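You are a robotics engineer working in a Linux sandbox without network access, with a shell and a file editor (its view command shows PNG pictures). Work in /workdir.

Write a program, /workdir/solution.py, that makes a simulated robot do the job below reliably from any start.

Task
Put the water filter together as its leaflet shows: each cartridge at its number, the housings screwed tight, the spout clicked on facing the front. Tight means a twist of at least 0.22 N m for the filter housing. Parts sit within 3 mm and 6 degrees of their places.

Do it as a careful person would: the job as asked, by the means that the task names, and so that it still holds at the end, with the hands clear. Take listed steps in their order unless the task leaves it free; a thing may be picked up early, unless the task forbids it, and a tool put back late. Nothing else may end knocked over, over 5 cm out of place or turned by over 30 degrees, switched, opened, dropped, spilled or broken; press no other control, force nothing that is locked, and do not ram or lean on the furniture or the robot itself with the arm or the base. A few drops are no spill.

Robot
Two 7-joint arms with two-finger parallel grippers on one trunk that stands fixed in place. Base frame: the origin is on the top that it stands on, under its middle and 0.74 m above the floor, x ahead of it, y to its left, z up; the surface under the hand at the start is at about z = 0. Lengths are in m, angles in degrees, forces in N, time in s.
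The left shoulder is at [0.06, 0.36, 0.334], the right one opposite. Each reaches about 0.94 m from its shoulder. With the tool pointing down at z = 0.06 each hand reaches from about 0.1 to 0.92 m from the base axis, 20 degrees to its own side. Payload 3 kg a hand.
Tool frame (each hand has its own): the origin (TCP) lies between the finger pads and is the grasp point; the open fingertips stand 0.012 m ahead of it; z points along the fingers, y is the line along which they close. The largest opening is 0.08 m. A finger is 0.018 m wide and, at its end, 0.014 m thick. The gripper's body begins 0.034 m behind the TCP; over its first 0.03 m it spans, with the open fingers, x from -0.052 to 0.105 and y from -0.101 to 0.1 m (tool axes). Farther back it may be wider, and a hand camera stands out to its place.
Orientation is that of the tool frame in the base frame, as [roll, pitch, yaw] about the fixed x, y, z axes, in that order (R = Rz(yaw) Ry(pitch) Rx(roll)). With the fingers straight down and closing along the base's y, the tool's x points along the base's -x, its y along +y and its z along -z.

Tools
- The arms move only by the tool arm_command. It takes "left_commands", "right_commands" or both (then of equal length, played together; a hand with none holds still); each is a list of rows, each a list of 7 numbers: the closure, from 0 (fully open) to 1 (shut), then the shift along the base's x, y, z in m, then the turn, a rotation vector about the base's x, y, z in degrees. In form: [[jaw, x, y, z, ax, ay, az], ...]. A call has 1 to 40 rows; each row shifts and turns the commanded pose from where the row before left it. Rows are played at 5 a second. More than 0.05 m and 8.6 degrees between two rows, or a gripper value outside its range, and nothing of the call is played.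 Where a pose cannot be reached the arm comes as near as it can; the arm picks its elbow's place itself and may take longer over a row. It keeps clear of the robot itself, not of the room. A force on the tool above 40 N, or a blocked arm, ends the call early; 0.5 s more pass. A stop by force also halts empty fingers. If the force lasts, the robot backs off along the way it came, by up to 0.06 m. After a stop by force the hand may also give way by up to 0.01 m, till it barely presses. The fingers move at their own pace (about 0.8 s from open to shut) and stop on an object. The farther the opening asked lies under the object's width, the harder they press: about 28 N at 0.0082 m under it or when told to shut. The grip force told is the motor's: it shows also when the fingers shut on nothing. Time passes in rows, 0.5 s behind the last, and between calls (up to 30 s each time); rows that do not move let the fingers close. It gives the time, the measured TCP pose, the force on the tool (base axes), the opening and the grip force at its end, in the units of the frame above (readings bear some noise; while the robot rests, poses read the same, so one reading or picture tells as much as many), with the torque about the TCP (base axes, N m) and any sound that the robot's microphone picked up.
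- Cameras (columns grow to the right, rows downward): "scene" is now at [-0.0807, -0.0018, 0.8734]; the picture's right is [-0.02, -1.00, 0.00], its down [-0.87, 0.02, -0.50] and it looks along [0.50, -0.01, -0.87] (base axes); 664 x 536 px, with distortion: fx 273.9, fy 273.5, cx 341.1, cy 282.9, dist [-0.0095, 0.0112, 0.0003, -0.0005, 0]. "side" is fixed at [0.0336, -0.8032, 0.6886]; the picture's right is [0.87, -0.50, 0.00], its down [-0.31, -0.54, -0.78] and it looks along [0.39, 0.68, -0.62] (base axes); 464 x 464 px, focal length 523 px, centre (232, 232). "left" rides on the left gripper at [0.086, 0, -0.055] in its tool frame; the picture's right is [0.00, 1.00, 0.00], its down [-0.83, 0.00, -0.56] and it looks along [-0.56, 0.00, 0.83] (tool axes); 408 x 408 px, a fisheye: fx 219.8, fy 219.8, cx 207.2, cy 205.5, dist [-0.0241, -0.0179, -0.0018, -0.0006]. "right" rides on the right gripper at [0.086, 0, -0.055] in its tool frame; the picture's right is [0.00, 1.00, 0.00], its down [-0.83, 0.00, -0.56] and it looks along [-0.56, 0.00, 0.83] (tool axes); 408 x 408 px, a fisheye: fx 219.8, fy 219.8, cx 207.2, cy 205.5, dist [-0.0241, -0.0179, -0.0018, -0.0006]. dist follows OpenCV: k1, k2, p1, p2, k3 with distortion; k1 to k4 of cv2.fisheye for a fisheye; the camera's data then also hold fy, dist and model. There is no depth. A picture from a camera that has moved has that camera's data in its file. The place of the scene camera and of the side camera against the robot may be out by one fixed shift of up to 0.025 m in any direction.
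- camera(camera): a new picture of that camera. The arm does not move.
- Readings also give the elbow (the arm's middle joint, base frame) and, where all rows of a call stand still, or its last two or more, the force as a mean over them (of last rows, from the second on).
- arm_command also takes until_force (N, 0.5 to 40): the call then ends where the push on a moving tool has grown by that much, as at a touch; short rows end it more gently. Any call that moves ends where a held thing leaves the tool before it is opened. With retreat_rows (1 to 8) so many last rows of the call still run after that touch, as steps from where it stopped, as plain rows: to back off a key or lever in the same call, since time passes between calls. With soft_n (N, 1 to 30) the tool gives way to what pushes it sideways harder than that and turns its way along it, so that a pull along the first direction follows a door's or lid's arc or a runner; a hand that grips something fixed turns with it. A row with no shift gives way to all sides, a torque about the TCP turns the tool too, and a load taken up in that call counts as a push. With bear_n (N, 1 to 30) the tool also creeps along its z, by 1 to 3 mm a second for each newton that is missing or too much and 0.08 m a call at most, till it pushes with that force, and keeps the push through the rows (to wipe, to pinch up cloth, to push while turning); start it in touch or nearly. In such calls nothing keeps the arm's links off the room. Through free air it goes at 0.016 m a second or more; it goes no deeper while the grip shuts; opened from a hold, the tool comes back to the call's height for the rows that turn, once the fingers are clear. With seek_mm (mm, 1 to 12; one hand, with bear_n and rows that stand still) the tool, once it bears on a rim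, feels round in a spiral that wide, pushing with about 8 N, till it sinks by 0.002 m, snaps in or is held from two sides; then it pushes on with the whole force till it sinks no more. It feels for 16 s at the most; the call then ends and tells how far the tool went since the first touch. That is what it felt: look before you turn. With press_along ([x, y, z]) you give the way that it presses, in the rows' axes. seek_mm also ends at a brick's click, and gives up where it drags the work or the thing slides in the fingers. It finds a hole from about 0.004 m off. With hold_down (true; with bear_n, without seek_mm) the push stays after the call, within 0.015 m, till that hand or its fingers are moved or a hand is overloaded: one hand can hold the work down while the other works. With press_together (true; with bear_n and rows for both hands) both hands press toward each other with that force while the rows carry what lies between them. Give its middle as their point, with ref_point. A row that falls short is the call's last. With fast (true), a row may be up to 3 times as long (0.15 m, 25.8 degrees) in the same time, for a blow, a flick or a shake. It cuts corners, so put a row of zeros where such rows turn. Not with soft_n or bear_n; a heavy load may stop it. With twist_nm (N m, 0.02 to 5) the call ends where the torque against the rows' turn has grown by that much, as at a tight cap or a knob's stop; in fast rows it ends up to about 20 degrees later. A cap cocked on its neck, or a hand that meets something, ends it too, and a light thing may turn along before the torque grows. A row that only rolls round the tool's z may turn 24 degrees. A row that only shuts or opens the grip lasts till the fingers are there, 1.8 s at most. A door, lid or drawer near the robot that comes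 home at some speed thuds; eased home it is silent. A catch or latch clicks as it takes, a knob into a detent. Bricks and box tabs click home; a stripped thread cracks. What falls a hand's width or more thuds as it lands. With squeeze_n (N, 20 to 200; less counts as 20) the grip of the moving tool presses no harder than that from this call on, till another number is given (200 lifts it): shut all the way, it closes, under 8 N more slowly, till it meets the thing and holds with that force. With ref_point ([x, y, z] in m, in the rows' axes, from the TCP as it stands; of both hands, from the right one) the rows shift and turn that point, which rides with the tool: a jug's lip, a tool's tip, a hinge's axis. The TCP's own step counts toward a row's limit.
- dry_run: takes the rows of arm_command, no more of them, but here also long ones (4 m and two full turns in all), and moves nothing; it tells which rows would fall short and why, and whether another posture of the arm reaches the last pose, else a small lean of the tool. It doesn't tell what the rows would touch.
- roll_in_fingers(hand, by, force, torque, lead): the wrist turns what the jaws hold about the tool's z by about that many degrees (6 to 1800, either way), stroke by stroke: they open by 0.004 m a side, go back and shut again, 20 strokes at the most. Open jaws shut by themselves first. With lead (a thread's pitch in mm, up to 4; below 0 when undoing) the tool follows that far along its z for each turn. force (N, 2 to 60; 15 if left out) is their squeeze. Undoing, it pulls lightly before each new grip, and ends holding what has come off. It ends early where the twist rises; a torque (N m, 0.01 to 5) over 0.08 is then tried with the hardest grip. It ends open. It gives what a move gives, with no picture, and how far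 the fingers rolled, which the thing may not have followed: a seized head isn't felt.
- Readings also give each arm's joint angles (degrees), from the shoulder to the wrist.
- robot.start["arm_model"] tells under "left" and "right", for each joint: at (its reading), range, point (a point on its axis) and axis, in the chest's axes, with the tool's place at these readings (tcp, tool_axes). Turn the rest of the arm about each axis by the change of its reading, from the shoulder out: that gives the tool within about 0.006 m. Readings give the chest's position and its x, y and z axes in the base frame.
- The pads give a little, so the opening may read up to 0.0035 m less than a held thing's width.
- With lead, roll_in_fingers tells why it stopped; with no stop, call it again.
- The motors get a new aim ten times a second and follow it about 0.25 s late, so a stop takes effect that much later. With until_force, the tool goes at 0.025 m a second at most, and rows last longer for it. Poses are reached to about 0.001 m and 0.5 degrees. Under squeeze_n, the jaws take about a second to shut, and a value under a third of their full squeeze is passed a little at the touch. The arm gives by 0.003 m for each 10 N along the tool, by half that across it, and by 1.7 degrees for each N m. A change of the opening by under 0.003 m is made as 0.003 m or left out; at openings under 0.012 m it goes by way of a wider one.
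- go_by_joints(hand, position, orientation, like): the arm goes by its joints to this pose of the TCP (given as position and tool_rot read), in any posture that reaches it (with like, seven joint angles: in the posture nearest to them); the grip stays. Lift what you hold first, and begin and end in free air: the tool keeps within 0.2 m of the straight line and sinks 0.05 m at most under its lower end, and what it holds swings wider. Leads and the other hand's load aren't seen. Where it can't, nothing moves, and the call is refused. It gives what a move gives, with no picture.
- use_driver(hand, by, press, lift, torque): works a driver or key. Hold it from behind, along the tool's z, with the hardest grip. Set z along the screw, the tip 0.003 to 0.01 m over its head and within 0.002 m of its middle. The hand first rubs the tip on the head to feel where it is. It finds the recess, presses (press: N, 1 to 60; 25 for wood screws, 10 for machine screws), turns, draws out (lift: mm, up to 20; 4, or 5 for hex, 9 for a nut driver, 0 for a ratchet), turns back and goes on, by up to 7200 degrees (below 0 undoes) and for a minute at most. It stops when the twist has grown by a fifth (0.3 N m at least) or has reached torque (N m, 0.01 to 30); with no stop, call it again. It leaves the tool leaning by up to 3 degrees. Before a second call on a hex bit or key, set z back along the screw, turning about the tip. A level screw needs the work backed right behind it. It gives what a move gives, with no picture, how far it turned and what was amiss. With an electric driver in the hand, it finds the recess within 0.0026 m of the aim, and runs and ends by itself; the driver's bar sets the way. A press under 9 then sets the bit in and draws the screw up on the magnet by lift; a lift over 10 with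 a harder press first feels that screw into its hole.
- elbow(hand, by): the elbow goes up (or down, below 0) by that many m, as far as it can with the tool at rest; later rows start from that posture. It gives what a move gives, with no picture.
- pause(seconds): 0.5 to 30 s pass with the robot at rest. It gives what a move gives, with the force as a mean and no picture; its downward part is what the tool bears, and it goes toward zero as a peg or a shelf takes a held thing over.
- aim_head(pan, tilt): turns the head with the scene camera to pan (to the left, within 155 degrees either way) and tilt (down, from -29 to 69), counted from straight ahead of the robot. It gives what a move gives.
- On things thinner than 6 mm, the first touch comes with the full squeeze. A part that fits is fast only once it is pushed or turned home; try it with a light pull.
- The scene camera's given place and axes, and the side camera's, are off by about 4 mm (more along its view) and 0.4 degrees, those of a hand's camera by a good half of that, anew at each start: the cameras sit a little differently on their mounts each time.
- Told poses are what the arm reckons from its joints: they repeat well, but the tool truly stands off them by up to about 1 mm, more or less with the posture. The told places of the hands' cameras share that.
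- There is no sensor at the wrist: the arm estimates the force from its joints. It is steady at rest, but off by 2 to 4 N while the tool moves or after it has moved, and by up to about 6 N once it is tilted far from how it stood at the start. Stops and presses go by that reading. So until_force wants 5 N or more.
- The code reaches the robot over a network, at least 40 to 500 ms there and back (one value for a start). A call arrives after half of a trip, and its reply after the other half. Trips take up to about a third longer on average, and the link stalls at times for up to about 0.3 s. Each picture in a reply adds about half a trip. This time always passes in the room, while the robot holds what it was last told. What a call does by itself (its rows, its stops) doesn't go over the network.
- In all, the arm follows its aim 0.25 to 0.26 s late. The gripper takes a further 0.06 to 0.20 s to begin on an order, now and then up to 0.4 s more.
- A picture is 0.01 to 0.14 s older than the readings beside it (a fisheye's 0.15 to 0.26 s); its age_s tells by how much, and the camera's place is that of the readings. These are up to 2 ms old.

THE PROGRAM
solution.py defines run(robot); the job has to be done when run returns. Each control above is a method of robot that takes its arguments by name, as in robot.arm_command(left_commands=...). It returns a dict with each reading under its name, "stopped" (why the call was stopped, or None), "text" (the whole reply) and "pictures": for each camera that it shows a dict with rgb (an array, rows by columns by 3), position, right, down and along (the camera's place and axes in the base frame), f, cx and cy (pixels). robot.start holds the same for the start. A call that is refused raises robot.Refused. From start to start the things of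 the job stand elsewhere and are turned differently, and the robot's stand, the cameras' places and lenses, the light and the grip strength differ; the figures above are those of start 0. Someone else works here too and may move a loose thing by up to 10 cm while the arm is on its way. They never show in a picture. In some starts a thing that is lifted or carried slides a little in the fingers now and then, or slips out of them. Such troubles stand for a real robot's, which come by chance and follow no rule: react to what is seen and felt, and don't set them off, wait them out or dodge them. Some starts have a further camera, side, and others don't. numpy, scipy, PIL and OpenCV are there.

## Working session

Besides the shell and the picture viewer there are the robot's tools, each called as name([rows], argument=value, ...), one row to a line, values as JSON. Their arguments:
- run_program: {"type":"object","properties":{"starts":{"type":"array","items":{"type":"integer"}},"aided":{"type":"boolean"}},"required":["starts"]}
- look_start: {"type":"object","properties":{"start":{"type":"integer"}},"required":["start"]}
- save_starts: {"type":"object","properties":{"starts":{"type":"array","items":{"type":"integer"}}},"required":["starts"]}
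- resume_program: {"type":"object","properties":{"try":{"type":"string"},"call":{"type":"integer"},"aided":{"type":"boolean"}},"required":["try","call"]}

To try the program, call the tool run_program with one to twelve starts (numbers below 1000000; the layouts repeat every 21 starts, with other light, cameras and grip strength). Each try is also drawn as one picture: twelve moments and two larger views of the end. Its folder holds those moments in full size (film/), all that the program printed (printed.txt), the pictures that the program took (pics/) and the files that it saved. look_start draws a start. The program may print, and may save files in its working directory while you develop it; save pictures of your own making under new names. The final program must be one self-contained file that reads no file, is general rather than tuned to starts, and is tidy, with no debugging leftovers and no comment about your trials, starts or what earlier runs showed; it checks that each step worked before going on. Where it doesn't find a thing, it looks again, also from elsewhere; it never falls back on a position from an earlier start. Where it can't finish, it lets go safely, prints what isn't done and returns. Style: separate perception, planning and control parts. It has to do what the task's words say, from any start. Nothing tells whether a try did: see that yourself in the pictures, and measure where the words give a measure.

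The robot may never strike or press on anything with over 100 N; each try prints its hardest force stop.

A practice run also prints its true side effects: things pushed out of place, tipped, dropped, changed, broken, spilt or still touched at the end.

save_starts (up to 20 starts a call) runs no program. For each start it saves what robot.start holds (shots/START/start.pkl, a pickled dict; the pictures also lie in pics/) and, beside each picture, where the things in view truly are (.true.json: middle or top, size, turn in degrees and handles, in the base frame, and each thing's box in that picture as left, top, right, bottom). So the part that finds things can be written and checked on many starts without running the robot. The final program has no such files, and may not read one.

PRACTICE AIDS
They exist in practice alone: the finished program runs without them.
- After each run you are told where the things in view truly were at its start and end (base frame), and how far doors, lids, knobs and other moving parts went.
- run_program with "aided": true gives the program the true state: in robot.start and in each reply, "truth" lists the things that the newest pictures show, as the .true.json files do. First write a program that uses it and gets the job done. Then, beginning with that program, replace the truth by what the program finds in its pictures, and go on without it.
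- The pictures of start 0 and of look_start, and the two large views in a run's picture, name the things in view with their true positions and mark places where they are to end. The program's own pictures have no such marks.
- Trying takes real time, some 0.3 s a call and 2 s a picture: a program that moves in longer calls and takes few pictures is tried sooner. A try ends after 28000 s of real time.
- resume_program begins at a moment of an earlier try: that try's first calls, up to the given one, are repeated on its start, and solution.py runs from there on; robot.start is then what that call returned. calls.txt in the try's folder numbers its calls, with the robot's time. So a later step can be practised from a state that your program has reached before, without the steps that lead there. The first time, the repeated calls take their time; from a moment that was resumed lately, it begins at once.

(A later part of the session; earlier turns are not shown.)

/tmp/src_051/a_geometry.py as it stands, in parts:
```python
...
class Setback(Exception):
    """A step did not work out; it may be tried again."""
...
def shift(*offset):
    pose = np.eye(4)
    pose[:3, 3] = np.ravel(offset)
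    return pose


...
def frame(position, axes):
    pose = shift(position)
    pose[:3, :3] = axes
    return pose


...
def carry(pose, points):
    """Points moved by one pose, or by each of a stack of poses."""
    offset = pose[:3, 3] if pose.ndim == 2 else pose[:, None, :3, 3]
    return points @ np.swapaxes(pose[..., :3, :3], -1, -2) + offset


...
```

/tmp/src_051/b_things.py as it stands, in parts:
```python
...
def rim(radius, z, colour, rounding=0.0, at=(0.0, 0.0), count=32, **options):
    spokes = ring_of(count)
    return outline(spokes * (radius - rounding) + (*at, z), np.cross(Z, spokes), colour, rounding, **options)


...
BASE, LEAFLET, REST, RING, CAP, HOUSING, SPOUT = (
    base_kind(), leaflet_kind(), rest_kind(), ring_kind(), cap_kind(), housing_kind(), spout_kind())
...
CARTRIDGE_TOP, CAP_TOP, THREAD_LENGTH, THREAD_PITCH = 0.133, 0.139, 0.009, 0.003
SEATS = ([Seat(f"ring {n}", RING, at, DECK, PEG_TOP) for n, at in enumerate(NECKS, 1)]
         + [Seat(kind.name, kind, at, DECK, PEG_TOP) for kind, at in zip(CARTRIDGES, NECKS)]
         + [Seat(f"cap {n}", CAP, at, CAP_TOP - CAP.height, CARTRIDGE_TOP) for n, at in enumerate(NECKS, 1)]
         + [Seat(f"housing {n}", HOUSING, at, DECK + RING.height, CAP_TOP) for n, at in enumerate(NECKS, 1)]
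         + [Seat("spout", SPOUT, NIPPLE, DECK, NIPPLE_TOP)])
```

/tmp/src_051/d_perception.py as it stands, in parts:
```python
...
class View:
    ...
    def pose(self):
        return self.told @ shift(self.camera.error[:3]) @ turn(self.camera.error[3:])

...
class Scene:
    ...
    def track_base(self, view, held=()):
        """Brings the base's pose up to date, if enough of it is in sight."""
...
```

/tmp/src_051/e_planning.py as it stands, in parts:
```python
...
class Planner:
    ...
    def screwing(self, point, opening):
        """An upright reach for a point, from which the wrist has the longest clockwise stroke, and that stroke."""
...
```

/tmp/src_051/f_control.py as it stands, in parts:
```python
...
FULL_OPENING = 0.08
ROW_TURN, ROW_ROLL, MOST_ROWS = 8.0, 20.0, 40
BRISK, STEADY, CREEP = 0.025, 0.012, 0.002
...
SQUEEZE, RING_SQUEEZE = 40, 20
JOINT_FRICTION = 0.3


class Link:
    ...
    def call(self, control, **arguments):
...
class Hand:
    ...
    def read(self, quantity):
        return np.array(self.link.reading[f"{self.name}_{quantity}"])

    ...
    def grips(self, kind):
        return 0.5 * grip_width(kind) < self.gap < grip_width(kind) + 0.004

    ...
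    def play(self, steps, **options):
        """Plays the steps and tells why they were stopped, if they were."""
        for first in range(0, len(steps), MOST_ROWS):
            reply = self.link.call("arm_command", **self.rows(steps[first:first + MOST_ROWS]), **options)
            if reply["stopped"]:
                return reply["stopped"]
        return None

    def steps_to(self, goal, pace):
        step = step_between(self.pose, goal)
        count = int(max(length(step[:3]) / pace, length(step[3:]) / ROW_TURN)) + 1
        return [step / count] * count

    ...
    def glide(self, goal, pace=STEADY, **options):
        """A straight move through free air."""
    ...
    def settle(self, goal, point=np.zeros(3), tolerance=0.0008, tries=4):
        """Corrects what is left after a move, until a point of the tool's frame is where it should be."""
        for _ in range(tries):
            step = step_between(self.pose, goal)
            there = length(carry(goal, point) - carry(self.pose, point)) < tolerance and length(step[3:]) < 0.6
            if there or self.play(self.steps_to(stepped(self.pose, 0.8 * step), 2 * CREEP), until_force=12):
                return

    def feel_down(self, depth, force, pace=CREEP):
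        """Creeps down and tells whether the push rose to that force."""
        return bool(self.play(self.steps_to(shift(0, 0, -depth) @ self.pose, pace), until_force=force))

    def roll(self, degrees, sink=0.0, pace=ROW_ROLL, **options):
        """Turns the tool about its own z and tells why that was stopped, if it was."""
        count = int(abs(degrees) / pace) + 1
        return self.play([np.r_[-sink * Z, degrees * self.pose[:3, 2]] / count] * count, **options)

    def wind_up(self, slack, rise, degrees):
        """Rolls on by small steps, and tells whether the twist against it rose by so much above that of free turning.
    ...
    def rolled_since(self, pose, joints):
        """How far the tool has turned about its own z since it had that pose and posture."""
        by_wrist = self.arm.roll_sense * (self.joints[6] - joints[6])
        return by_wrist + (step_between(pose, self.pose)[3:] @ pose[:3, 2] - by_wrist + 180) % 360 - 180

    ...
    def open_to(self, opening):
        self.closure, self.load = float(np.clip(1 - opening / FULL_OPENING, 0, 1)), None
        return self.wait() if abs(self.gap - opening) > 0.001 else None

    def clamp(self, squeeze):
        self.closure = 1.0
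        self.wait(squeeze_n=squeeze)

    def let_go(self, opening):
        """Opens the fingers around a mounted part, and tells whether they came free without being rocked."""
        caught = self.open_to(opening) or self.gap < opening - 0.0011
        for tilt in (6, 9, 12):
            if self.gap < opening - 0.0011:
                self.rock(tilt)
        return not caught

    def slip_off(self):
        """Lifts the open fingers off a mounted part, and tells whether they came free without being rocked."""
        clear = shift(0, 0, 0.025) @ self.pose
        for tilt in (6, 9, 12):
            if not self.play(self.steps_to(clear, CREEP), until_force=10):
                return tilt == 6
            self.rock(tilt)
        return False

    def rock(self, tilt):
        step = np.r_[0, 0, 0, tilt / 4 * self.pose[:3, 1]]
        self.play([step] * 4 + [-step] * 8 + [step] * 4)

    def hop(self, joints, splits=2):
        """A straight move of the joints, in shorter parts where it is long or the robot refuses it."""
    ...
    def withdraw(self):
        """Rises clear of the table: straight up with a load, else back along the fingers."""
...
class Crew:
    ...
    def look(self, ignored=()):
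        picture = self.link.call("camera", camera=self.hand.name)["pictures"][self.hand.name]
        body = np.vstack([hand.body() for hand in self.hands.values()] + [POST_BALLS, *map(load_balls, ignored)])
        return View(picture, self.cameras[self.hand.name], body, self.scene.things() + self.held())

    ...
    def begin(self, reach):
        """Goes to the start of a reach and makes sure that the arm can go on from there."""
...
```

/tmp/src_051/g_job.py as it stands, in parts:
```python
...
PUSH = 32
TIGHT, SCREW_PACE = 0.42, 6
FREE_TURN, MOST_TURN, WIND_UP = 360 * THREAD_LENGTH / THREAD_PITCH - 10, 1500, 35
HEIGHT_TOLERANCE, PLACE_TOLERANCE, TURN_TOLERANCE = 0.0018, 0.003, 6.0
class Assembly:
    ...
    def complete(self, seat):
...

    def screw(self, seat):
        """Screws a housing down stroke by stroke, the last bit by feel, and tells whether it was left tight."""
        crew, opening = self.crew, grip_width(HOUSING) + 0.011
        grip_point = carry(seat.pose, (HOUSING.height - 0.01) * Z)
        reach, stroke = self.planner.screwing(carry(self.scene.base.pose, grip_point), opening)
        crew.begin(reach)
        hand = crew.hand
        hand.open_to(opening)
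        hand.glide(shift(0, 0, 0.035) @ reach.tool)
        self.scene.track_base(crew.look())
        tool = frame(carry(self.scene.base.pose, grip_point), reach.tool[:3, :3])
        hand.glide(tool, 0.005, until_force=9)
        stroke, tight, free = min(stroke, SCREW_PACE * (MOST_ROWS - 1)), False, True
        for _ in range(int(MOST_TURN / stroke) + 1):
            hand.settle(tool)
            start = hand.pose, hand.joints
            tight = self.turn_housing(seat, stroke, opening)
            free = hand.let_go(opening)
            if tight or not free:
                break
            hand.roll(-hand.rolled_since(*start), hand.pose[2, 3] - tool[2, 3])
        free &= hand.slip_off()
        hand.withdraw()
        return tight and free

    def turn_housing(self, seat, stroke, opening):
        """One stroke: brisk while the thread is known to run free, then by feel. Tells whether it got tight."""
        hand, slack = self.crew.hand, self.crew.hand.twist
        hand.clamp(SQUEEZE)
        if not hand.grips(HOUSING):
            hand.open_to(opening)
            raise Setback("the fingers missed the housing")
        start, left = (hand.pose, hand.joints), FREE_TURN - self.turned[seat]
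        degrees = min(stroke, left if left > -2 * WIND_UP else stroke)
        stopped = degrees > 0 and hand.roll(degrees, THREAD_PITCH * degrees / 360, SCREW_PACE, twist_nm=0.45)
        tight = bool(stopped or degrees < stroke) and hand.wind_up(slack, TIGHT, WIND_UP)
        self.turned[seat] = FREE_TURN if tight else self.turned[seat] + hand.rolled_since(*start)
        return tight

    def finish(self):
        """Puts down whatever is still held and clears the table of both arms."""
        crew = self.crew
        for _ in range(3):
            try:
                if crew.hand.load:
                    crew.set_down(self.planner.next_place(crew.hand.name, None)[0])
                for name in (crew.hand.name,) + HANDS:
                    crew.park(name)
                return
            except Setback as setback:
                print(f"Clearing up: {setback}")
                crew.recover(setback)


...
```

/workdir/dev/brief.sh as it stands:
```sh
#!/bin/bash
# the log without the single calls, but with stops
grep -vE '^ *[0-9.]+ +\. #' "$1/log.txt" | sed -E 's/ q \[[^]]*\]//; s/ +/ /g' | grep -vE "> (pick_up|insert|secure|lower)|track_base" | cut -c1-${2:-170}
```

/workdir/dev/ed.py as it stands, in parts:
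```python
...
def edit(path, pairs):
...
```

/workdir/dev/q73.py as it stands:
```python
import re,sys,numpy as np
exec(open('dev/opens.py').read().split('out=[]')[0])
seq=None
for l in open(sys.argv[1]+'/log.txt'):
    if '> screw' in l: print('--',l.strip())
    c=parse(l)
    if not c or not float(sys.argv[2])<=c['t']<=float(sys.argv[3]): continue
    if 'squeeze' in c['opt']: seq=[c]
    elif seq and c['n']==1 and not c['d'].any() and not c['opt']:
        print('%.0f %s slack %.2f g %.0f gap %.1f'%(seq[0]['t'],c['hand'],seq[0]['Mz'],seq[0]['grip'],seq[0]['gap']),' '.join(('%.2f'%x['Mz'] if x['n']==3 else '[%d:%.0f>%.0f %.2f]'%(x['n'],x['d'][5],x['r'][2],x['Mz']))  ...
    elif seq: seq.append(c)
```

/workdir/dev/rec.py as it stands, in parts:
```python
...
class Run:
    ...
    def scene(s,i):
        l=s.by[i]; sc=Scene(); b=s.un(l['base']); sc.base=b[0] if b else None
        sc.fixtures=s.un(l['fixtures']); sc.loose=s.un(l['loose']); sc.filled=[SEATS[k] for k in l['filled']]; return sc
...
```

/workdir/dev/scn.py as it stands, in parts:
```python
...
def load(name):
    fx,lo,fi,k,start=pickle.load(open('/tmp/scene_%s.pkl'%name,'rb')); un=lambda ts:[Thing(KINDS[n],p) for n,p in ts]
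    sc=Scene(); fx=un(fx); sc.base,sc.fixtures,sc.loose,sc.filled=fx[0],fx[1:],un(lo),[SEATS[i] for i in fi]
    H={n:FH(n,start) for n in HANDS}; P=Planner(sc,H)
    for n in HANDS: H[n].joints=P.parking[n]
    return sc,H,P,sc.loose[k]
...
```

```bash
cd /workdir; f(){ awk -v a=$2 -v b=$3 '$1>=a && $1<=b' runs/$1/log.txt | grep "#" | grep -v cam| sed 's/stopped in row.*//; s/{.until_force.: \([0-9]*\)}/uf\1/; s/  */ /g' | cut -c1-150; echo; }; f 051_start54 989 1003; f 053_start53 418.5 440;  f 053_start55 1153 1172; f 053_start55 770 800; grep -n "def free_roll" -A16 src/e_planning.py
```

```text
 992.9 . #527 arm l 16 x [ 0. 0. 0. 0. 0. -0.] -> [316.2 25.7 137.3] [-180. -0.1 64.2] F [ 4.3 1.3 -0.4] Mz 0.03 gap 63.4 2.2 
 994.3 . #528 arm l 3 x [-0.1 -0.1 70. 0. 0. 0. ] -> [315.1 26.8 206.4] [-179.9 -0.1 64.1] F [ 0.8 0.7 -0.8] Mz -0.11 gap 62.9 0.1 
 996.4 . #530 arm l 1 x [0. 0. 0. 0. 0. 0.] -> [315.3 26.8 206. ] [-179.8 -0.2 64.1] F [ 0.9 0.6 -0.2] Mz -0.14 gap 0.0 30.2 
 998.4 . #531 arm l 6 x [ 3.3 -1.6 -27. -0.3 -0.1 -4.1] uf9 -> [318.8 24.8 179.1] [179.7 0. 60.2] F [ 0.3 -0.3 -0.7] Mz 0.12 gap 0.0 30.5 
1001.7 . #532 arm l 13 x [ 0. 0. -25. 0. 0. 0.] uf7 -> [319. 25.1 159.1] [179.8 0. 60.2] F [0.2 1. 1.8] Mz -0.03 gap 0.0 30.2 STOP 

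 419.5 . #246 arm l 13 x [ 0. 0. 25. 0. 0. 0.] uf10 -> [366. 114.6 136. ] [179.7 -0.1 90. ] F [-0.1 0.3 0.9] Mz 0.06 gap 63.2 0.1 STOP 
 423.3 . #247 arm l 16 x [ 0. 0. 0. 0. -0. 0.] -> [366.3 114.6 135.9] [179.5 0. 89.9] F [-3.1 0.3 2.9] Mz 0.02 gap 62.8 0.0 
 424.6 . #248 arm l 13 x [-0.1 0. 25. 0.2 -0. 0.1] uf10 -> [366. 114.6 136.1] [179.8 0. 89.9] F [0.7 0.5 1.6] Mz -0.06 gap 63.2 0.0 STOP 
 428.3 . #249 arm l 16 x [0. 0. 0. 0. 0. 0.] -> [366.3 114.6 136.1] [179.7 -0.3 89.7] F [0.1 0.8 1. ] Mz -0.06 gap 63.2 0.0 
 431.5 . #250 arm l 13 x [-0.1 0. 24.8 -0.1 -0.2 0.3] uf10 -> [366.7 114.6 160.7] [179.6 -0.2 90.2] F [ 0.2 2. -0.2] Mz -0.01 gap 63.2 0.1 
 432.3 . #251 arm l 1 x [ 0.3 -1.6 11.3 0. 0. 0. ] -> [366.8 112.6 172.1] [179.6 -0.2 90.2] F [0.1 0.8 0.1] Mz -0.16 gap 63.2 0.1 
 433.4 . #253 arm l 1 x [ 0. 0. 0. 0. 0. -1.2] -> [366.8 112.7 171.9] [179.7 -0.2 88.8] F [-0.2 0.6 0. ] Mz -0.1 gap 63.2 0.1 
 435.7 . #254 arm l 8 x [ 3.6 0.9 -44.9 -0.2 0.3 0.2] uf14 -> [370.1 113.6 127.3] [179.7 -0.2 88.8] F [0.4 0.8 3.9] Mz -0.09 gap 63.2 0.1 
 437.1 . #255 arm l 1 x [0. 0. 0. 0. 0. 0.] {'squeeze_n': 40} -> [371.4 113.9 127.5] [179.7 -0.1 89.2] F [7. 1.9 2.4] Mz -0.18 gap 51.9 39.8 

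1154.1 . #586 arm r 13 x [ 0. 0. 25. 0. 0. 0.] uf10 -> [267.9 116.7 136.4] [ 179.9 0. -114.1] F [ 2.6 5.2 -3.7] Mz 0.07 gap 63.1 0.0 STOP 
1159.0 . #587 arm r 16 x [ 0. 0. 0. 0. -0. 0.] -> [268.4 114.9 136.3] [ 180. -0.4 -114.5] F [1.6 1.2 2. ] Mz 0.0 gap 63.3 0.0 
1162.6 . #588 arm r 13 x [-1.9 2.2 25.1 0.4 -0.2 0.8] uf10 -> [267.5 117.1 161.4] [ 179.7 0.1 -113.5] F [ 1.7 0.6 -0.6] Mz -0.04 gap 63.3 0.1 
1163.8 . #589 arm r 1 x [ 1.3 -2.7 10.6 0. 0. 0. ] -> [268.6 114.4 171.7] [ 179.7 0.1 -113.6] F [1.7 0.8 0. ] Mz -0.16 gap 63.3 0.0 
1165.9 . #591 arm r 1 x [ 0. 0. 0. 0.1 -0.1 19.6] -> [268.7 114.4 171.5] [179.7 0. -93.8] F [1.5 0.3 0.4] Mz -0.17 gap 63.3 0.1 
1168.7 . #592 arm r 8 x [ 4. 0. -44.5 -0. -0.3 -0.2] uf14 -> [272.5 114.8 127.4] [-179.9 0.5 -93.9] F [2.4 1. 0.9] Mz 0.0 gap 63.3 0.1 
1170.5 . #593 arm r 1 x [0. 0. 0. 0. 0. 0.] {'squeeze_n': 40} -> [272.9 114.9 127.5] [-179.8 0.1 -93.8] F [ 3. -0.2 4. ] Mz 0.37 gap 51.7 40.5 

 770.5 . #378 arm r 3 x [ 0. 0. 0. 0. 0. -1.] -> [268.2 112.3 136.3] [180. 0. -59.9] F [-0.4 5. -4.3] Mz -0.31 gap 50.7 39.3 
 772.0 . #379 arm r 3 x [ 0. 0. 0. -0. -0. -2.] -> [268.1 112.2 136.3] [180. 0. -61.6] F [ 3.1 2.3 -3.7] Mz 0.04 gap 50.7 39.9 
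 773.6 . #380 arm r 3 x [ 0. 0. 0. -0. -0. -2.] -> [268.8 112.4 136.3] [-180. 0. -63.4] F [ 2.6 4.7 -3.5] Mz 0.34 gap 50.7 39.9 
 775.1 . #381 arm r 3 x [ 0. 0. 0. 0. 0. -1.] -> [268.4 112.6 136.3] [-180. 0. -63.9] F [ 0.8 2.2 -0.3] Mz 0.64 gap 50.7 40.0 
 776.3 . #382 arm r 1 x [ 0. 0. 0. -0. -0. 1.3] -> [268.8 112.5 136.4] [-179.9 0. -64.2] F [ 4.9 6.3 -5.8] Mz 0.19 gap 50.7 40.2 
 778.6 . #383 arm r 1 x [0. 0. 0. 0. 0. 0.] -> [265.7 112.1 136.1] [-179.8 0. -64. ] F [-2.2 0.6 0.7] Mz 0.08 gap 62.3 0.0 STOP 
 780.1 . #384 arm r 13 x [ 0. 0. 25. 0. 0. 0.] uf10 -> [265. 112.4 136.1] [180. 0. -63.8] F [-2.6 -0.9 0.9] Mz -0.01 gap 62.1 0.1 STOP 
 785.0 . #385 arm r 16 x [ 0. 0. 0. 0. 0. -0.] -> [266.5 112.3 135.9] [179.8 -0.2 -63.7] F [1.4 0.1 0.5] Mz 0.0 gap 62.9 0.0 
 788.6 . #386 arm r 13 x [-0.8 -0.2 25.2 0.4 -0.3 -0.3] uf10 -> [265.3 112.2 160.1] [-179.9 0.3 -63.7] F [1.2 1. 0.7] Mz -0.12 gap 62.9 0.1 
 790.0 . #387 arm r 2 x [ 1.9 -1.4 11.9 0. 0. 0. ] -> [266.7 111. 171.2] [-179.9 0.3 -63.7] F [ 0.8 -0.2 0.2] Mz 0.05 gap 62.9 0.0 
 792.2 . #389 arm r 2 x [ 0. 0. 0. -0. 0.1 -26.3] -> [266.8 110.4 172. ] [180. 0.3 -90.6] F [1.7 0.5 0.1] Mz -0.04 gap 62.9 0.1 
 795.1 . #390 arm r 8 x [ 2.9 4.3 -45. -0.3 0. 0.6] uf14 -> [270.6 114.9 127.2] [-179.9 -0.1 -89.9] F [1.4 0.1 1.9] Mz -0.13 gap 62.9 0.1 
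 796.2 . #391 arm r 1 x [-0.7 -0.2 -0.2 0.1 0.1 -0.1] uf12 -> [269.4 114.8 127.3] [-179.9 -0.1 -89.9] F [1.7 0.4 1.4] Mz -0.16 gap 62.9 0.0 
 798.3 . #392 arm r 1 x [0. 0. 0. 0. 0. 0.] {'squeeze_n': 40} -> [269.8 114.8 127.3] [180. -0.1 -89.8] F [2.7 0.3 1.2] Mz -0.22 gap 51.7 39.5 

357:    def free_roll(self, reach):
358-        """How far the last joint alone can turn the tool clockwise at the end of a reach, less a reserve."""
359-        arm = self.arm
360-        joints = arm.solve(reach.tool, reach.joints)[0] + np.outer(np.arange(0, 320, 10), arm.roll_sense * np.eye(7)[6])
361-        slack = self.robot_slack(*arm.placed_balls(joints, COARSE_HAND))
362-        in_range = (joints[:, 6] > arm.low[6] + 5) & (joints[:, 6] < arm.high[6] - 5)
363-        return 10 * np.argmin(np.r_[(slack > 0) & in_range, False]) - 45
364-
365-
366-def fits(kind, seat):
367-    return seat is not None and seat.kind is kind
368-
369-
370-def by_preference(plans):
371-    """Plans paired with degrees of caution: a longer way round is better than the closest squeeze."""
372-    return [*itertools.product(plans, CAUTIONS[:-1]), *itertools.product(plans, CAUTIONS[-1:])]
373-
```

```bash
cd /workdir; cat dev/ed.py; cat > /tmp/e1.py <<'E'
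exec(open('dev/ed.py').read())
edit('src/f_control.py', [
(('    def let_go(self, opening):', '    def rock(self, tilt):'),
'''    def let_go(self, opening):
        """Eases the fingers open around a mounted part, and tells whether they came free without being rocked."""
        rows = [[1 - gap / FULL_OPENING] + [0.0] * 6 for gap in (self.gap + 0.0035, self.gap + 0.007, opening)]
        self.closure, self.load = rows[-1][0], None
        reply = self.link.call("arm_command", **{f"{self.name}_commands": rows})
        caught = reply["stopped"] or self.gap < opening - 0.0011
        for tilt in ROCKING:
            if self.gap < opening - 0.0011:
                self.rock(tilt)
        return not caught

    def slip_off(self):
        """Lifts the open fingers off a mounted part, and tells whether they came free without being rocked."""
        start = self.pose
        for tilt in ROCKING * 3:
            if not self.play(self.steps_to(shift(0, 0, 0.03) @ start, CREEP), until_force=10):
                return tilt == ROCKING[0]
            self.play(self.steps_to(start, CREEP))
            self.rock(tilt)
        return False

'''),
('JOINT_FRICTION = 0.3\n', 'JOINT_FRICTION = 0.3\nROCKING = (6, 9, 12)\n'),
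])
E
echo; grep -n "slip_off\|let_go" src/*.py
```

```text
import re
def edit(path, pairs):
    s = open(path).read()
    for old, new in pairs:
        if isinstance(old, tuple):
            a = s.index(old[0]); b = s.index(old[1], a) if old[1] else len(s); s = s[:a] + new + s[b:]
        else:
            assert s.count(old) == 1, (path, s.count(old), old); s = s.replace(old, new)
    open(path, 'w').write(s)

src/f_control.py:158:    def let_go(self, opening):
src/f_control.py:166:    def slip_off(self):
src/g_job.py:80:            hand.let_go(grip_opening(seat.kind))
src/g_job.py:231:            free = hand.let_go(opening)
src/g_job.py:235:        free &= hand.slip_off()
```

```bash
cd /workdir; cat > /tmp/e1.py <<'E'
exec(open('dev/ed.py').read())
edit('src/f_control.py', [
(('    def let_go(self, opening):', '    def rock(self, tilt):'),
'''    def let_go(self, opening):
        """Eases the fingers open around a mounted part, and tells whether they came free without being rocked."""
        rows = [[1 - gap / FULL_OPENING] + [0.0] * 6 for gap in (self.gap + 0.0035, self.gap + 0.007, opening)]
        self.closure, self.load = rows[-1][0], None
        reply = self.link.call("arm_command", **{f"{self.name}_commands": rows})
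        caught = reply["stopped"] or self.gap < opening - 0.0011
        for tilt in ROCKING:
            if self.gap < opening - 0.0011:
                self.rock(tilt)
        return not caught

    def slip_off(self):
        """Lifts the open fingers off a mounted part, and tells whether they came free without being rocked."""
        start = self.pose
        for attempt, tilt in enumerate(3 * ROCKING):
            if not self.play(self.steps_to(shift(0, 0, 0.036) @ start, CREEP), until_force=10):
                return attempt == 0
            self.play(self.steps_to(start, CREEP))
            self.rock(tilt)
        return False

'''),
('JOINT_FRICTION = 0.3\n', 'JOINT_FRICTION = 0.3\nROCKING = (6, 9, 12)\n'),
])
edit('src/g_job.py', [
(('    def screw(self, seat):', '    def finish(self):'),
'''    def screw(self, seat):
        """Screws a housing down stroke by stroke, and tells whether it was left tight.

        The strokes that run free grip it high, well above its neighbours; those that load it grip well below its rim.
        """
        crew = self.crew
        grip_point = carry(seat.pose, (HOUSING.height - 0.02) * Z)
        reach, stroke = self.planner.screwing(carry(self.scene.base.pose, grip_point), SCREW_OPENING)
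        crew.begin(reach)
        hand = crew.hand
        hand.open_to(SCREW_OPENING)
        hand.glide(shift(0, 0, 0.045) @ reach.tool)
        self.scene.track_base(crew.look())
        low = frame(carry(self.scene.base.pose, grip_point), reach.tool[:3, :3])
        high = shift(0, 0, 0.01) @ low
        hand.glide(high, 0.005, until_force=9)
        stroke, tight, free = min(stroke, SCREW_PACE * (MOST_ROWS - 1)), False, True
        for _ in range(int(MOST_TURN / stroke) + 3):
            hand.settle(high if self.turned[seat] < FREE_TURN - SCREW_PACE else low)
            start = hand.pose, hand.joints
            tight = self.turn_housing(seat, stroke)
            free = hand.let_go(SCREW_OPENING)
            if tight or not free:
                break
            hand.roll(-hand.rolled_since(*start), hand.pose[2, 3] - high[2, 3])
        free &= hand.slip_off()
        hand.withdraw()
        return tight and free

    def turn_housing(self, seat, stroke):
        """One stroke: brisk while the thread runs free, by feel where it should end. Tells whether it got tight."""
        hand, slack, left = self.crew.hand, self.crew.hand.twist, FREE_TURN - self.turned[seat]
        hand.clamp(SQUEEZE)
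        if not hand.grips(HOUSING):
            hand.open_to(SCREW_OPENING)
            raise Setback("the fingers missed the housing")
        start, tight = (hand.pose, hand.joints), False
        if left < -FREE_TURN:
            self.set_on_again(seat)
        elif -2 * WIND_UP < left <= SCREW_PACE:
            tight = hand.wind_up(slack, TIGHT, WIND_UP)
            self.turned[seat] = FREE_TURN if tight else self.turned[seat] + hand.rolled_since(*start)
        else:
            degrees = min(stroke, left) if left > 0 else stroke
            stopped = hand.roll(degrees, THREAD_PITCH * degrees / 360, SCREW_PACE, twist_nm=0.45)
            self.turned[seat] = FREE_TURN if stopped else self.turned[seat] + hand.rolled_since(*start)
        return tight

    def set_on_again(self, seat):
        """Lifts a housing that spins without having caught its thread, and lowers it onto the thread's start."""
        hand = self.crew.hand
        start = hand.pose
        hand.play(hand.steps_to(shift(0, 0, 2 * THREAD_LENGTH) @ start, CREEP), until_force=12)
        hand.feel_down(hand.pose[2, 3] - start[2, 3], 9)
        self.turned[seat] = 0.0

'''),
('TIGHT, SCREW_PACE = 0.42, 6\n', 'TIGHT, SCREW_PACE, SCREW_OPENING = 0.42, 6, 0.063\n'),
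])
E
python /tmp/e1.py; ./build.sh dev/wrap.py; grep -n "class Camera" -A14 src/d_perception.py; grep -n "^class Scene" -A22 src/d_perception.py; grep -n "^ *#153\|#156 \|#160 \|#161 " runs/053_start57/log.txt | cut -c1-120; sed -n 150,165p runs/053_start57/calls.txt | cut -c1-120
```

```text
2539 solution.py
36:class Camera:
37-    """A fisheye on a hand. Its error against the told place is a shift and a rotation vector."""
38-
39-    def __init__(self, picture):
40-        self.focal, self.centre = np.array([picture["f"], picture["fy"]]), np.array([picture["cx"], picture["cy"]])
41-        self.bend = np.poly1d([value for k in picture["dist"][3::-1] for value in (k, 0)] + [1, 0])
42-        self.error = np.zeros(6)
43-        rows, columns = picture["rgb"].shape[:2]
44-        offsets = (np.dstack(np.meshgrid(np.arange(columns), np.arange(rows))) - self.centre) / self.focal
45-        angles = np.linspace(0, 1.35, 100)
46-        angle = np.interp(length(offsets), self.bend(angles), angles)[..., None]
47-        self.rays = np.dstack([unit(offsets) * np.sin(angle), np.cos(angle)]).astype(np.float32)
48-        self.lit = length(offsets) < LENS_LIMIT
49-
50-    def project(self, points):
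473:class Scene:
474-    """What stands on the table, as far as the pictures have shown it."""
475-
476-    def __init__(self):
477-        self.base, self.fixtures, self.loose, self.filled, self.fallen = None, [], [], [], set()
478-
479-    def place_of(self, seat):
480-        return self.base.pose @ seat.pose
481-
482-    def mounted(self, but=None):
483-        return [Thing(seat.kind, self.place_of(seat)) for seat in self.filled if seat is not but]
484-
485-    def things(self, but=None):
486-        if not self.base:
487-            return []
488-        return [thing for thing in [self.base] + self.fixtures + self.loose if thing is not but] + self.mounted(but)
489-
490-    def find_fixtures(self, views):
491-        sweep = Sweep(views)
492-        base = sweep.find(BASE, [], self.base)
493-        leaflet = base and sweep.find(LEAFLET, [base], *self.fixtures[:1])
494-        if not leaflet:
495-            raise Lost("the base and its leaflet were not seen")
234: 332.2     . #156 go_ l   -> [269.  110.9 227.1] [-179.7    0.   -90.1] F [ 2.7 -0.4 -0.8] Mz 0.23 gap 69.9 0.0  
237: 336.0     . #160 cam l
239: 339.2     . #161 arm l 8 x [  1.1  -0.4 -35.7   0.    0.1  -0. ] {'until_force': 9} -> [268.7 109.3 136.4] [-179.9 
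150 318.1 s arm_command
151 318.5 s camera
152 320.7 s arm_command
153 324.7 s go_by_joints
154 327.4 s go_by_joints
155 329.7 s go_by_joints
156 332.2 s go_by_joints
157 332.7 s dry_run
158 334.1 s arm_command
159 336.0 s arm_command
160 336.4 s camera
161 339.2 s arm_command
162 340.3 s arm_command
163 342.4 s arm_command
164 351.4 s arm_command
165 352.6 s arm_command
```

```bash
cd /workdir; sed -i 's/@ start, CREEP), until_force=12)/@ start, CREEP), until_force=8)/' src/g_job.py; grep -n "2 \* THREAD_LENGTH" src/g_job.py; cat > dev/resume.py <<'E'


# ---------------------------------------------------------------- resuming: RESUME = (run, filled seats, seats to do)
_run2 = run
def run(robot):
    first = pickle.load(open('/workdir/runs/%s/record.pkl' % RESUME[0], 'rb'))[0][0][2]
    class R:
        Refused = robot.Refused
        start = {**first, **{k: v for k, v in robot.start.items() if k != 'pictures'}}
        def __getattr__(s, n): return getattr(robot, n)
    _run2(R())
def _carry_out(s):
    s.scene.filled = [SEATS[i] for i in RESUME[1]]; s.scene.fallen |= set(RESUME[3]) if len(RESUME) > 3 else set()
    for hand in s.crew.hands.values(): hand.glide(shift(0, 0, max(0.3 - hand.pose[2, 3], 0)) @ hand.pose, BRISK)
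    for i in RESUME[2]: s.complete(SEATS[i]); s.done.append(SEATS[i])
E
echo "RESUME = ('053_start57', [0, 3, 6, 9], [9])" > /tmp/r.py; ./build.sh dev/wrap.py /tmp/r.py dev/resume.py
```

```text
266:        hand.play(hand.steps_to(shift(0, 0, 2 * THREAD_LENGTH) @ start, CREEP), until_force=8)
2555 solution.py
```

resume_program(try="053_start57", call=156, aided=true)

```text
start 57: the program ran to its end; ended at 921 s after 234 calls; force stops 0; side effects: none; picture: runs/054_start57/film.png
truly, at the start (base frame, m): sealing ring middle [0.224, 0.24, 0.021], turned -95.0 degrees; sediment cartridge middle [0.377, 0.311, 0.048], turned -87.0 degrees; end cap middle [0.161, -0.266, 0.007], turned -66.0 degrees; sealing ring middle [0.295, 0.234, 0.021], turned -95.0 degrees; carbon cartridge middle [0.286, 0.328, 0.048], turned -31.0 degrees; end cap middle [0.428, -0.343, 0.007], turned 153.0 degrees; sealing ring middle [0.367, 0.229, 0.021], turned -95.0 degrees; block cartridge middle [0.186, 0.475, 0.048], turned 84.0 degrees; end cap middle [0.314, -0.4, 0.007], turned -112.0 degrees; filter housing middle [0.235, -0.254, 0.052], turned -93.0 degrees; filter housing middle [0.327, -0.25, 0.026], turned -147.0 degrees; filter housing middle [0.397, -0.106, 0.026], turned 72.0 degrees; filter spout middle [0.385, 0.034, 0.031], turned 174.0 degrees; filter leaflet middle [0.571, 0.165, 0.133], turned -93.0 degrees; water filter base middle [0.27, 0.007, 0.03], turned -90.0 degrees; seal rest middle [0.295, 0.234, 0.009], turned -95.0 degrees
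truly, at the end (base frame, m): sealing ring middle [0.223, 0.24, 0.021], turned -94.0 degrees; sediment cartridge middle [0.267, 0.11, 0.086], turned -113.0 degrees; end cap middle [0.161, -0.266, 0.007], turned -66.0 degrees; sealing ring middle [0.295, 0.235, 0.021], turned -94.0 degrees; carbon cartridge middle [0.286, 0.328, 0.048], turned -31.0 degrees; end cap middle [0.268, 0.11, 0.132], turned -159.0 degrees; sealing ring middle [0.268, 0.111, 0.041], turned -114.0 degrees; block cartridge middle [0.186, 0.475, 0.048], turned 84.0 degrees; end cap middle [0.314, -0.4, 0.007], turned -112.0 degrees; filter housing middle [0.267, 0.111, 0.095], turned 84.0 degrees; filter housing middle [0.327, -0.25, 0.026], turned -147.0 degrees; filter housing middle [0.397, -0.106, 0.026], turned 72.0 degrees; filter spout middle [0.385, 0.034, 0.031], turned 174.0 degrees; filter leaflet middle [0.571, 0.165, 0.133], turned -93.0 degrees; seal rest middle [0.295, 0.235, 0.009], turned -94.0 degrees
```

```bash
cd /workdir; bash dev/brief.sh runs/054_start57 150 | grep -v "^ *[a-z].* at \[" | head -20; grep "#" runs/054_start57/log.txt | grep -v "3 x \[0. 0. 0. 0. 0. 0.\]" | grep -v cam | sed 's/stopped in row.*//; s/{.until_force.: \([0-9]*\)}/uf\1/; s/  */ /g' | cut -c1-140 | grep -v "3 x \[ *-*0. -*0. -*0. -*0. -*0. -[12]" | tail -42 | head -36
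```

```text
 335.2 > complete housing 1
 335.2 > survey 
 354.0 = calibrate [ 0.2 0.1 -0.3 0.2 1.5 0.6] (0.3s)
 373.7 = calibrate [-0.4 0.2 4.4 -3.2 1.5 -2.3] (0.3s)
 373.7 = find_parts 
 373.7 > screw housing 1
 373.7 = screwing <right [268.4 111.2 127. ] tilt 0 yaw -120 cost 247> 255 (0.2s)
 531.6 !! refused arm_command row 1 steps farther than a row can; nothing moved
 531.6 housing 1: arm_command was refused: row 1 steps farther than a row can; nothing moved
 531.6 > recover 
 533.7 > screw housing 1
 533.7 = screwing <right [268.5 110.6 127. ] tilt 0 yaw -120 cost 192> 255 (0.3s)
 574.9 !! refused arm_command row 1 steps farther than a row can; nothing moved
 574.9 housing 1: arm_command was refused: row 1 steps farther than a row can; nothing moved
 574.9 > recover 
 577.0 > screw housing 1
 577.0 = screwing <right [268.6 110.1 127. ] tilt 0 yaw -120 cost 192> 255 (0.3s)
 771.5 = gauge 3.4 (0.2s)
 771.5 housing 1: the housing is not down and tight
 771.5 > recover 
 747.4 . #167 arm r 40 x [ 0. 0. -1.9 -0.3 1.1 -234. ] {'twist_nm': 0.45} -> [267.7 110.6 135.9] [-179.9 0.3 -173.8] F [-1.8 2.6 -1.3] Mz 0.
 752.3 . #169 arm r 12 x [ 0. 0. 0.2 -1.1 -0.9 234.3] -> [268.5 110.4 137.1] [179.8 -0.5 60.5] F [ 2. -1.2 -0.6] Mz 0.02 gap 63.2 0.1 
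 757.1 . #170 arm r 19 x [ 0. 0. 36. 0. 0. 0.] uf10 -> [268.8 110.6 173.2] [179.9 -0.5 60.2] F [ 1.9 0.4 -2.5] Mz -0.08 gap 63.2 0.0 
 761.3 . #171 go_ r -> [269.1 110.2 208.8] [179.9 0. -60.1] F [ 1. -0.3 -1. ] Mz -0.18 gap 63.2 0.1 
 763.4 . #173 arm r 1 x [0. 0. 0. 0. 0. 0.] -> [269.1 110.2 208.8] [179.9 0. -60. ] F [ 1. -0.2 -1.1] Mz -0.17 gap 0.0 26.6 
 765.5 . #174 arm r 6 x [ -0.5 -0.1 -29.8 0.1 -0.1 -0. ] uf9 -> [268.4 110. 178.8] [179.8 0. -60. ] F [ 2.4 -0.2 0.2] Mz 0.15 gap 0.0 25.8 
 768.9 . #175 arm r 13 x [ 0. 0. -25. 0. 0. 0.] uf7 -> [268.4 109.9 162.4] [179.9 0. -60. ] F [0.6 0.3 0.7] Mz 0.2 gap 0.0 25.8 STOP 
 771.5 . #176 arm r 16 x [ 0. 0. -30. 0. 0. 0.] uf33 -> [268.5 110.1 162.4] [179.8 0. -60. ] F [-0.8 -0.7 2.2] Mz 0.11 gap 0.0 25.9 STOP 
 774.8 . #177 go_ r -> [303.4 129.8 230.4] [-180. 0. 30.1] F [ 1.1 2.2 -2.6] Mz -0.12 gap 0.0 26.0 
 780.9 . #179 go_ r -> [234.4 90. 230.1] [ 179.9 0. -150.1] F [ 1.1 1.3 -1.9] Mz 0.05 gap 0.0 26.0 
 784.3 . #181 go_ r -> [269.2 70. 229.8] [-180. 0. -89.9] F [ 0.7 3.1 -0.8] Mz 0.01 gap 0.0 26.1 
 787.5 . #183 go_ r -> [ 360. -420.7 370.2] [179.7 -5.1 154.9] F [1.2 3.3 1.1] Mz 0.03 gap 0.0 25.8 
 790.9 . #185 go_ r -> [ 459.5 -420.3 359.7] [179.8 -21.8 180. ] F [0.8 2.6 1.3] Mz 0.05 gap 0.0 26.1 
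 793.0 . #186 go_ l -> [360.3 419.9 370.3] [-179.9 -5.1 -155. ] F [ 0.9 -2. -1.3] Mz -0.07 gap 69.9 0.1 
 795.8 . #188 go_ l -> [359.6 130.1 370.4] [ 179.9 -5. -154.9] F [ 0.9 -0.8 -1.6] Mz 0.04 gap 69.9 0.1 
 798.9 . #190 go_ l -> [459.9 420.5 359.8] [179.9 -21.9 180. ] F [ 0.6 0.4 -0.8] Mz -0.1 gap 69.9 0.1 
 801.4 . #191 go_ r -> [ 359.4 -130. 369.8] [-179.9 -5.1 155. ] F [ 1.8 0.6 -0.5] Mz 0.04 gap 0.0 26.1 
 827.4 . #193 go_ r -> [ 460. -419.1 360.5] [-180. -21.9 179.8] F [ 1.6 2.8 -0.1] Mz 0.15 gap 0.0 25.8 
 829.9 . #194 go_ l -> [383.9 178.7 307.6] [ 174.4 -9.7 -140.3] F [ 0. 1.5 -0.9] Mz -0.18 gap 69.9 0.1 
 832.5 . #195 go_ l -> [267.8 110.2 216.9] [-179.9 0.2 -90.2] F [ 1.8 -2.3 -0.1] Mz 0.06 gap 69.9 0.0 
 834.2 . #197 arm l 1 x [0. 0. 0. 0. 0. 0.] -> [267.8 110.1 217. ] [180. 0.2 -89.8] F [ 1.7 -2.2 -0.1] Mz 0.06 gap 62.9 0.0 
 836.0 . #198 arm l 4 x [ -0.4 -0. -45. -0.2 -0. -0.2] -> [267. 109.6 172.3] [-179.9 -0.2 -90.3] F [-0.6 -1.7 1.8] Mz -0.07 gap 62.9 0.0 
 839.2 . #200 arm l 8 x [ 1.2 -0.6 -35.3 0.2 0.1 0.3] uf9 -> [267.9 109.5 137.4] [180. -0.2 -89.9] F [1.3 0.7 0. ] Mz 0.05 gap 62.9 0.1 
 841.1 . #201 arm l 1 x [0. 0. 0. 0. 0. 0.] {'squeeze_n': 40} -> [268.2 109.5 137.5] [180. -0.2 -89.9] F [1.1 0.4 0. ] Mz -0.02 gap 51.6 37.
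 850.4 . #202 arm l 40 x [ 0. 0. -1.9 0. -0.8 -234. ] {'twist_nm': 0.45} -> [268. 110.5 135.6] [179.8 0.1 36.1] F [ 4.8 4.6 -1.5] Mz -0.06 g
 855.7 . #204 arm l 12 x [ 0. 0. 1.3 -0.1 0.9 234.2] -> [267.9 109.2 138.4] [-179.8 0. -89.5] F [-0.5 0.1 -2.6] Mz -0.1 gap 63.2 0.0 
 856.8 . #205 arm l 1 x [ 0.2 -0.2 -1.1 -0. 0.2 -0.4] uf12 -> [267.9 109.2 137.2] [179.8 0. -89.8] F [ 0.1 -0.5 -1.9] Mz -0.23 gap 63.2 0.1 
 858.8 . #206 arm l 1 x [0. 0. 0. 0. 0. 0.] {'squeeze_n': 40} -> [267.5 109.3 137.2] [179.6 0.1 -89.9] F [-3.4 -2.1 -1. ] Mz -0.19 gap 50.8 
 868.3 . #207 arm l 23 x [ 0. 0. -1.1 -0.9 0.2 -134.7] {'twist_nm': 0.45} -> [267.1 110.7 136.3] [179.7 -0.4 135.2] F [-5.4 3.2 0. ] Mz 0.07
 872.5 . #209 arm l 7 x [ 0. 0. 0.8 0. -1. 135.1] -> [268.4 109.2 137.5] [-179.1 0.1 -89.3] F [ 0.6 -1.1 -0.7] Mz 0.02 gap 62.9 0.0 
 874.0 . #210 arm l 3 x [-0.2 -0.2 -8.4 -0.1 0.7 -0.6] uf12 -> [267.5 109.1 129.6] [-179.6 0.1 -90.3] F [1.6 0.5 0.7] Mz 0.09 gap 62.9 0.0 
 875.1 . #211 arm l 1 x [ 0.5 -0.1 -2.1 -0.1 0.3 0.2] uf12 -> [267.8 108.2 127.6] [179.9 0. -90.3] F [ 1.6 -0.1 0.8] Mz 0.1 gap 62.9 0.0 
 876.3 . #212 arm l 1 x [ 0.3 0.6 -0.5 -0. -0.1 0.2] uf12 -> [268.6 109.3 127.5] [179.9 0. -89.7] F [ 1.6 -0.6 -0.4] Mz 0.05 gap 62.9 0.1 
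 878.3 . #213 arm l 1 x [0. 0. 0. 0. 0. 0.] {'squeeze_n': 40} -> [267.4 109.3 127.1] [179.8 0.1 -89.8] F [ 3.1 -1.5 -1.3] Mz -0.04 gap 50.8 
 903.0 . #226 arm l 19 x [ 0. 0. 36. 0. 0. 0.] uf10 -> [268.2 109.4 163.1] [ 179.8 0.2 -108.9] F [ 0. -0.6 -1.5] Mz -0.16 gap 62.9 0.1 
 905.4 . #227 go_ l -> [385.3 151.8 287.2] [ 178.8 -12.6 -152. ] F [-0.4 -1.3 0.2] Mz -0.22 gap 62.9 0.1 
```

```bash
cd /workdir; awk '$1>=520 && $1<=690' runs/054_start57/log.txt | grep -v "3 x \[0. 0. 0. 0. 0. 0.\]" | grep -v cam | sed 's/stopped in row.*//; s/{.until_force.: \([0-9]*\)}/uf\1/; s/  */ /g' | cut -c1-140 | grep -v "go_\|= " | head -40; grep "= gauge\|Not done" runs/054_start57/log.txt | cut -c1-80;  python dev/q73.py runs/054_start57 870 930
```

```text
 520.6 . #72 arm r 3 x [ 0. 0. 0. 0. 0. -2.] -> [268.2 110.7 127.3] [179.9 -0.2 36.8] F [1.5 0.7 1.1] Mz 0.06 gap 51.0 37.7 
 522.2 . #73 arm r 3 x [ 0. 0. 0. 0. 0. -2.] -> [268.4 110.7 127.3] [179.9 -0.3 34.9] F [ 1.7 2. -0.5] Mz 0.07 gap 51.0 37.8 
 523.7 . #74 arm r 3 x [ 0. 0. 0. 0. 0. -2.] -> [268.4 110.6 127.2] [179.9 -0.3 32.7] F [1.6 1.5 0.6] Mz 0.16 gap 51.0 37.8 
 525.2 . #75 arm r 3 x [ 0. 0. 0. 0. 0. -2.] -> [268.4 110.6 127.2] [179.9 -0.3 31. ] F [ 1.3 0.5 -1.1] Mz 0.2 gap 51.0 38.1 
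 526.7 . #76 arm r 3 x [ 0. 0. 0. 0. 0. -2.] -> [268.3 110.7 127.3] [179.9 -0.2 28.7] F [-0.3 1.2 0.1] Mz -0.03 gap 51.0 37.7 
 528.2 . #77 arm r 3 x [ 0. 0. 0. 0. 0. -2.] -> [268.2 110.7 127.3] [-180. -0.2 26.9] F [0.8 1.3 0.6] Mz 0.04 gap 51.0 37.7 
 529.8 . #78 arm r 3 x [ 0. 0. 0. 0. 0. -2.] -> [268.1 110.7 127.3] [-180. -0.2 24.9] F [ 1.1 0.2 -1. ] Mz 0.06 gap 51.0 38.0 
 531.6 !! refused arm_command row 1 steps farther than a row can; nothing moved
 531.6 housing 1: arm_command was refused: row 1 steps farther than a row can; nothing moved
 531.6 > recover 
 533.7 . #81 arm r 3 x [-0.2 -0.1 70. 0. 0. 0. ] -> [267.8 110.6 197.1] [-180. -0.2 25. ] F [ 1.7 -0.5 -2. ] Mz 0.01 gap 62.9 0.1 
 533.7 > secure housing 1
 533.7 > screw housing 1
 538.1 . #84 arm r 4 x [ -0.4 0.5 -45.5 -0.3 0.2 0.1] -> [268.9 110.8 171.4] [-179.9 0.2 60. ] F [ 2.1 0.4 -0.4] Mz 0.08 gap 62.9 0.1 
 541.1 . #86 arm r 7 x [ -0.3 -0.7 -34.4 0.1 -0.2 0. ] uf9 -> [269.1 110.1 137.3] [-179.9 0.2 60. ] F [1.6 1.1 1.4] Mz 0.13 gap 62.9 0.0 
 542.6 . #87 arm r 3 x [-0.4 -0. -8.2 0.1 -0.1 0. ] uf12 -> [268.2 110.1 129.1] [179.7 -0.1 60.1] F [ 2.5 -0.6 0.2] Mz 0.14 gap 62.9 0.0 
 543.7 . #88 arm r 1 x [ 0.3 -0. -1.7 0.1 0.2 -0.1] uf12 -> [268. 110.1 127.5] [-179.9 0.2 60.1] F [ 2.5 -0.4 0. ] Mz 0.13 gap 62.9 0.0 
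 545.7 . #89 arm r 1 x [0. 0. 0. 0. 0. 0.] {'squeeze_n': 40} -> [268.2 110.1 127.6] [-179.8 0.2 60.1] F [ 2.1 -0.2 -0.4] Mz 0.17 gap 51.6 37
 547.3 . #90 arm r 3 x [ 0. 0. 0. -0. -0. -2.] -> [268.2 110. 127.6] [-179.8 0.2 58.1] F [ 1.7 0.1 -0.6] Mz -0.03 gap 51.6 37.9 
 548.8 . #91 arm r 3 x [ 0. 0. 0. -0. -0. -2.] -> [267.8 110. 127.6] [-180. 0. 56.2] F [ 0.4 2.1 -0.5] Mz 0.07 gap 51.6 38.8 
 550.3 . #92 arm r 3 x [ 0. 0. 0. -0. 0. -2.] -> [268. 110. 127.6] [-179.8 -0.1 53.9] F [ 0.1 2. -1.4] Mz 0.04 gap 51.6 38.2 
 551.8 . #93 arm r 3 x [ 0. 0. 0. -0. 0. -2.] -> [268.3 110.1 127.5] [-179.6 0. 52.1] F [ 2.2 1.6 -0.7] Mz 0.2 gap 51.6 37.9 
 553.3 . #94 arm r 3 x [ 0. 0. 0. -0. 0. -2.] -> [268.3 110. 127.5] [-179.6 0.1 50.1] F [ 3.4 -0.4 0.2] Mz -0.06 gap 51.6 38.0 
 554.8 . #95 arm r 3 x [ 0. 0. 0. -0. 0. -2.] -> [268.4 110.2 127.5] [-179.7 0.1 47.9] F [-1.4 1.1 -0.4] Mz 0.04 gap 51.6 37.8 
 556.3 . #96 arm r 3 x [ 0. 0. 0. -0. 0. -2.] -> [268.1 109.9 127.5] [-179.7 0.1 46.1] F [-1.9 1.2 -1.5] Mz -0.01 gap 51.6 37.7 
 557.8 . #97 arm r 3 x [ 0. 0. 0. -0. 0. -2.] -> [268.5 110. 127.5] [-179.6 0.1 43.9] F [ 0.3 2.2 -0.3] Mz 0.05 gap 51.6 37.6 
 559.3 . #98 arm r 3 x [ 0. 0. 0. -0. 0. -2.] -> [268.3 110.2 127.6] [-179.7 0.3 42. ] F [-0.1 2.2 -0.4] Mz 0.04 gap 51.6 37.9 
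 560.8 . #99 arm r 3 x [ 0. 0. 0. -0. 0. -2.] -> [268.4 110.5 127.6] [-179.7 0.2 39.8] F [-0.8 1.1 -2.8] Mz -0.03 gap 51.6 37.7 
 562.3 . #100 arm r 3 x [ 0. 0. 0. -0. 0. -2.] -> [268.2 110.5 127.6] [-179.7 0.2 38.1] F [-1.9 1.2 -2. ] Mz 0.03 gap 51.6 37.9 
 563.8 . #101 arm r 3 x [ 0. 0. 0. -0. 0. -2.] -> [267.7 110.5 127.6] [-179.8 0. 36.3] F [-0.5 2.4 -0.9] Mz -0.02 gap 51.6 37.3 
 565.4 . #102 arm r 3 x [ 0. 0. 0. -0. 0. -2.] -> [267.8 110.4 127.6] [-179.7 0. 33.9] F [-0.8 2.3 -0.2] Mz 0.0 gap 51.6 37.9 
 566.8 . #103 arm r 3 x [ 0. 0. 0. -0. 0. -2.] -> [268.1 110.4 127.6] [-179.6 0.3 32. ] F [-0.9 4.3 -0.3] Mz -0.05 gap 51.6 38.2 
 568.3 . #104 arm r 3 x [ 0. 0. 0. -0. 0. -2.] -> [268.2 110.5 127.7] [-179.6 0.4 30.2] F [-2.1 3.6 -0.2] Mz -0.09 gap 51.6 37.9 
 569.9 . #105 arm r 3 x [ 0. 0. 0. -0. 0. -2.] -> [268.1 110.5 127.8] [-179.6 0.4 28. ] F [-2.8 4.8 0.7] Mz 0.09 gap 51.6 37.9 
 571.4 . #106 arm r 3 x [ 0. 0. 0. -0. 0. -2.] -> [267.8 110.3 127.9] [-179.6 0.1 26. ] F [-1.3 3.3 -0.5] Mz -0.03 gap 51.6 38.6 
 573.0 . #107 arm r 3 x [ 0. 0. 0. -0. 0. -2.] -> [268.4 110.4 127.7] [-179.5 0.4 24. ] F [-3.1 1.6 -0.1] Mz -0.05 gap 51.6 38.1 
 574.9 !! refused arm_command row 1 steps farther than a row can; nothing moved
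 574.9 housing 1: arm_command was refused: row 1 steps farther than a row can; nothing moved
 574.9 > recover 
 577.0 . #110 arm r 3 x [ 0.7 -0.5 70. 0. 0. 0. ] -> [268.8 109.4 197.7] [-180. 0. 24.] F [ 1.6 0.3 -1.1] Mz -0.18 gap 62.6 0.1 
 771.5    = gauge 3.4 (0.2s)
 918.1    = gauge 0.3 (0.2s)
 920.5  Not done: ring 1, ring 2, ring 3, cartridge 1, cartridge 2, cartridge 3,
-- 373.7    > screw housing 1
-- 533.7    > screw housing 1
-- 577.0    > screw housing 1
-- 801.4    > screw housing 1
```

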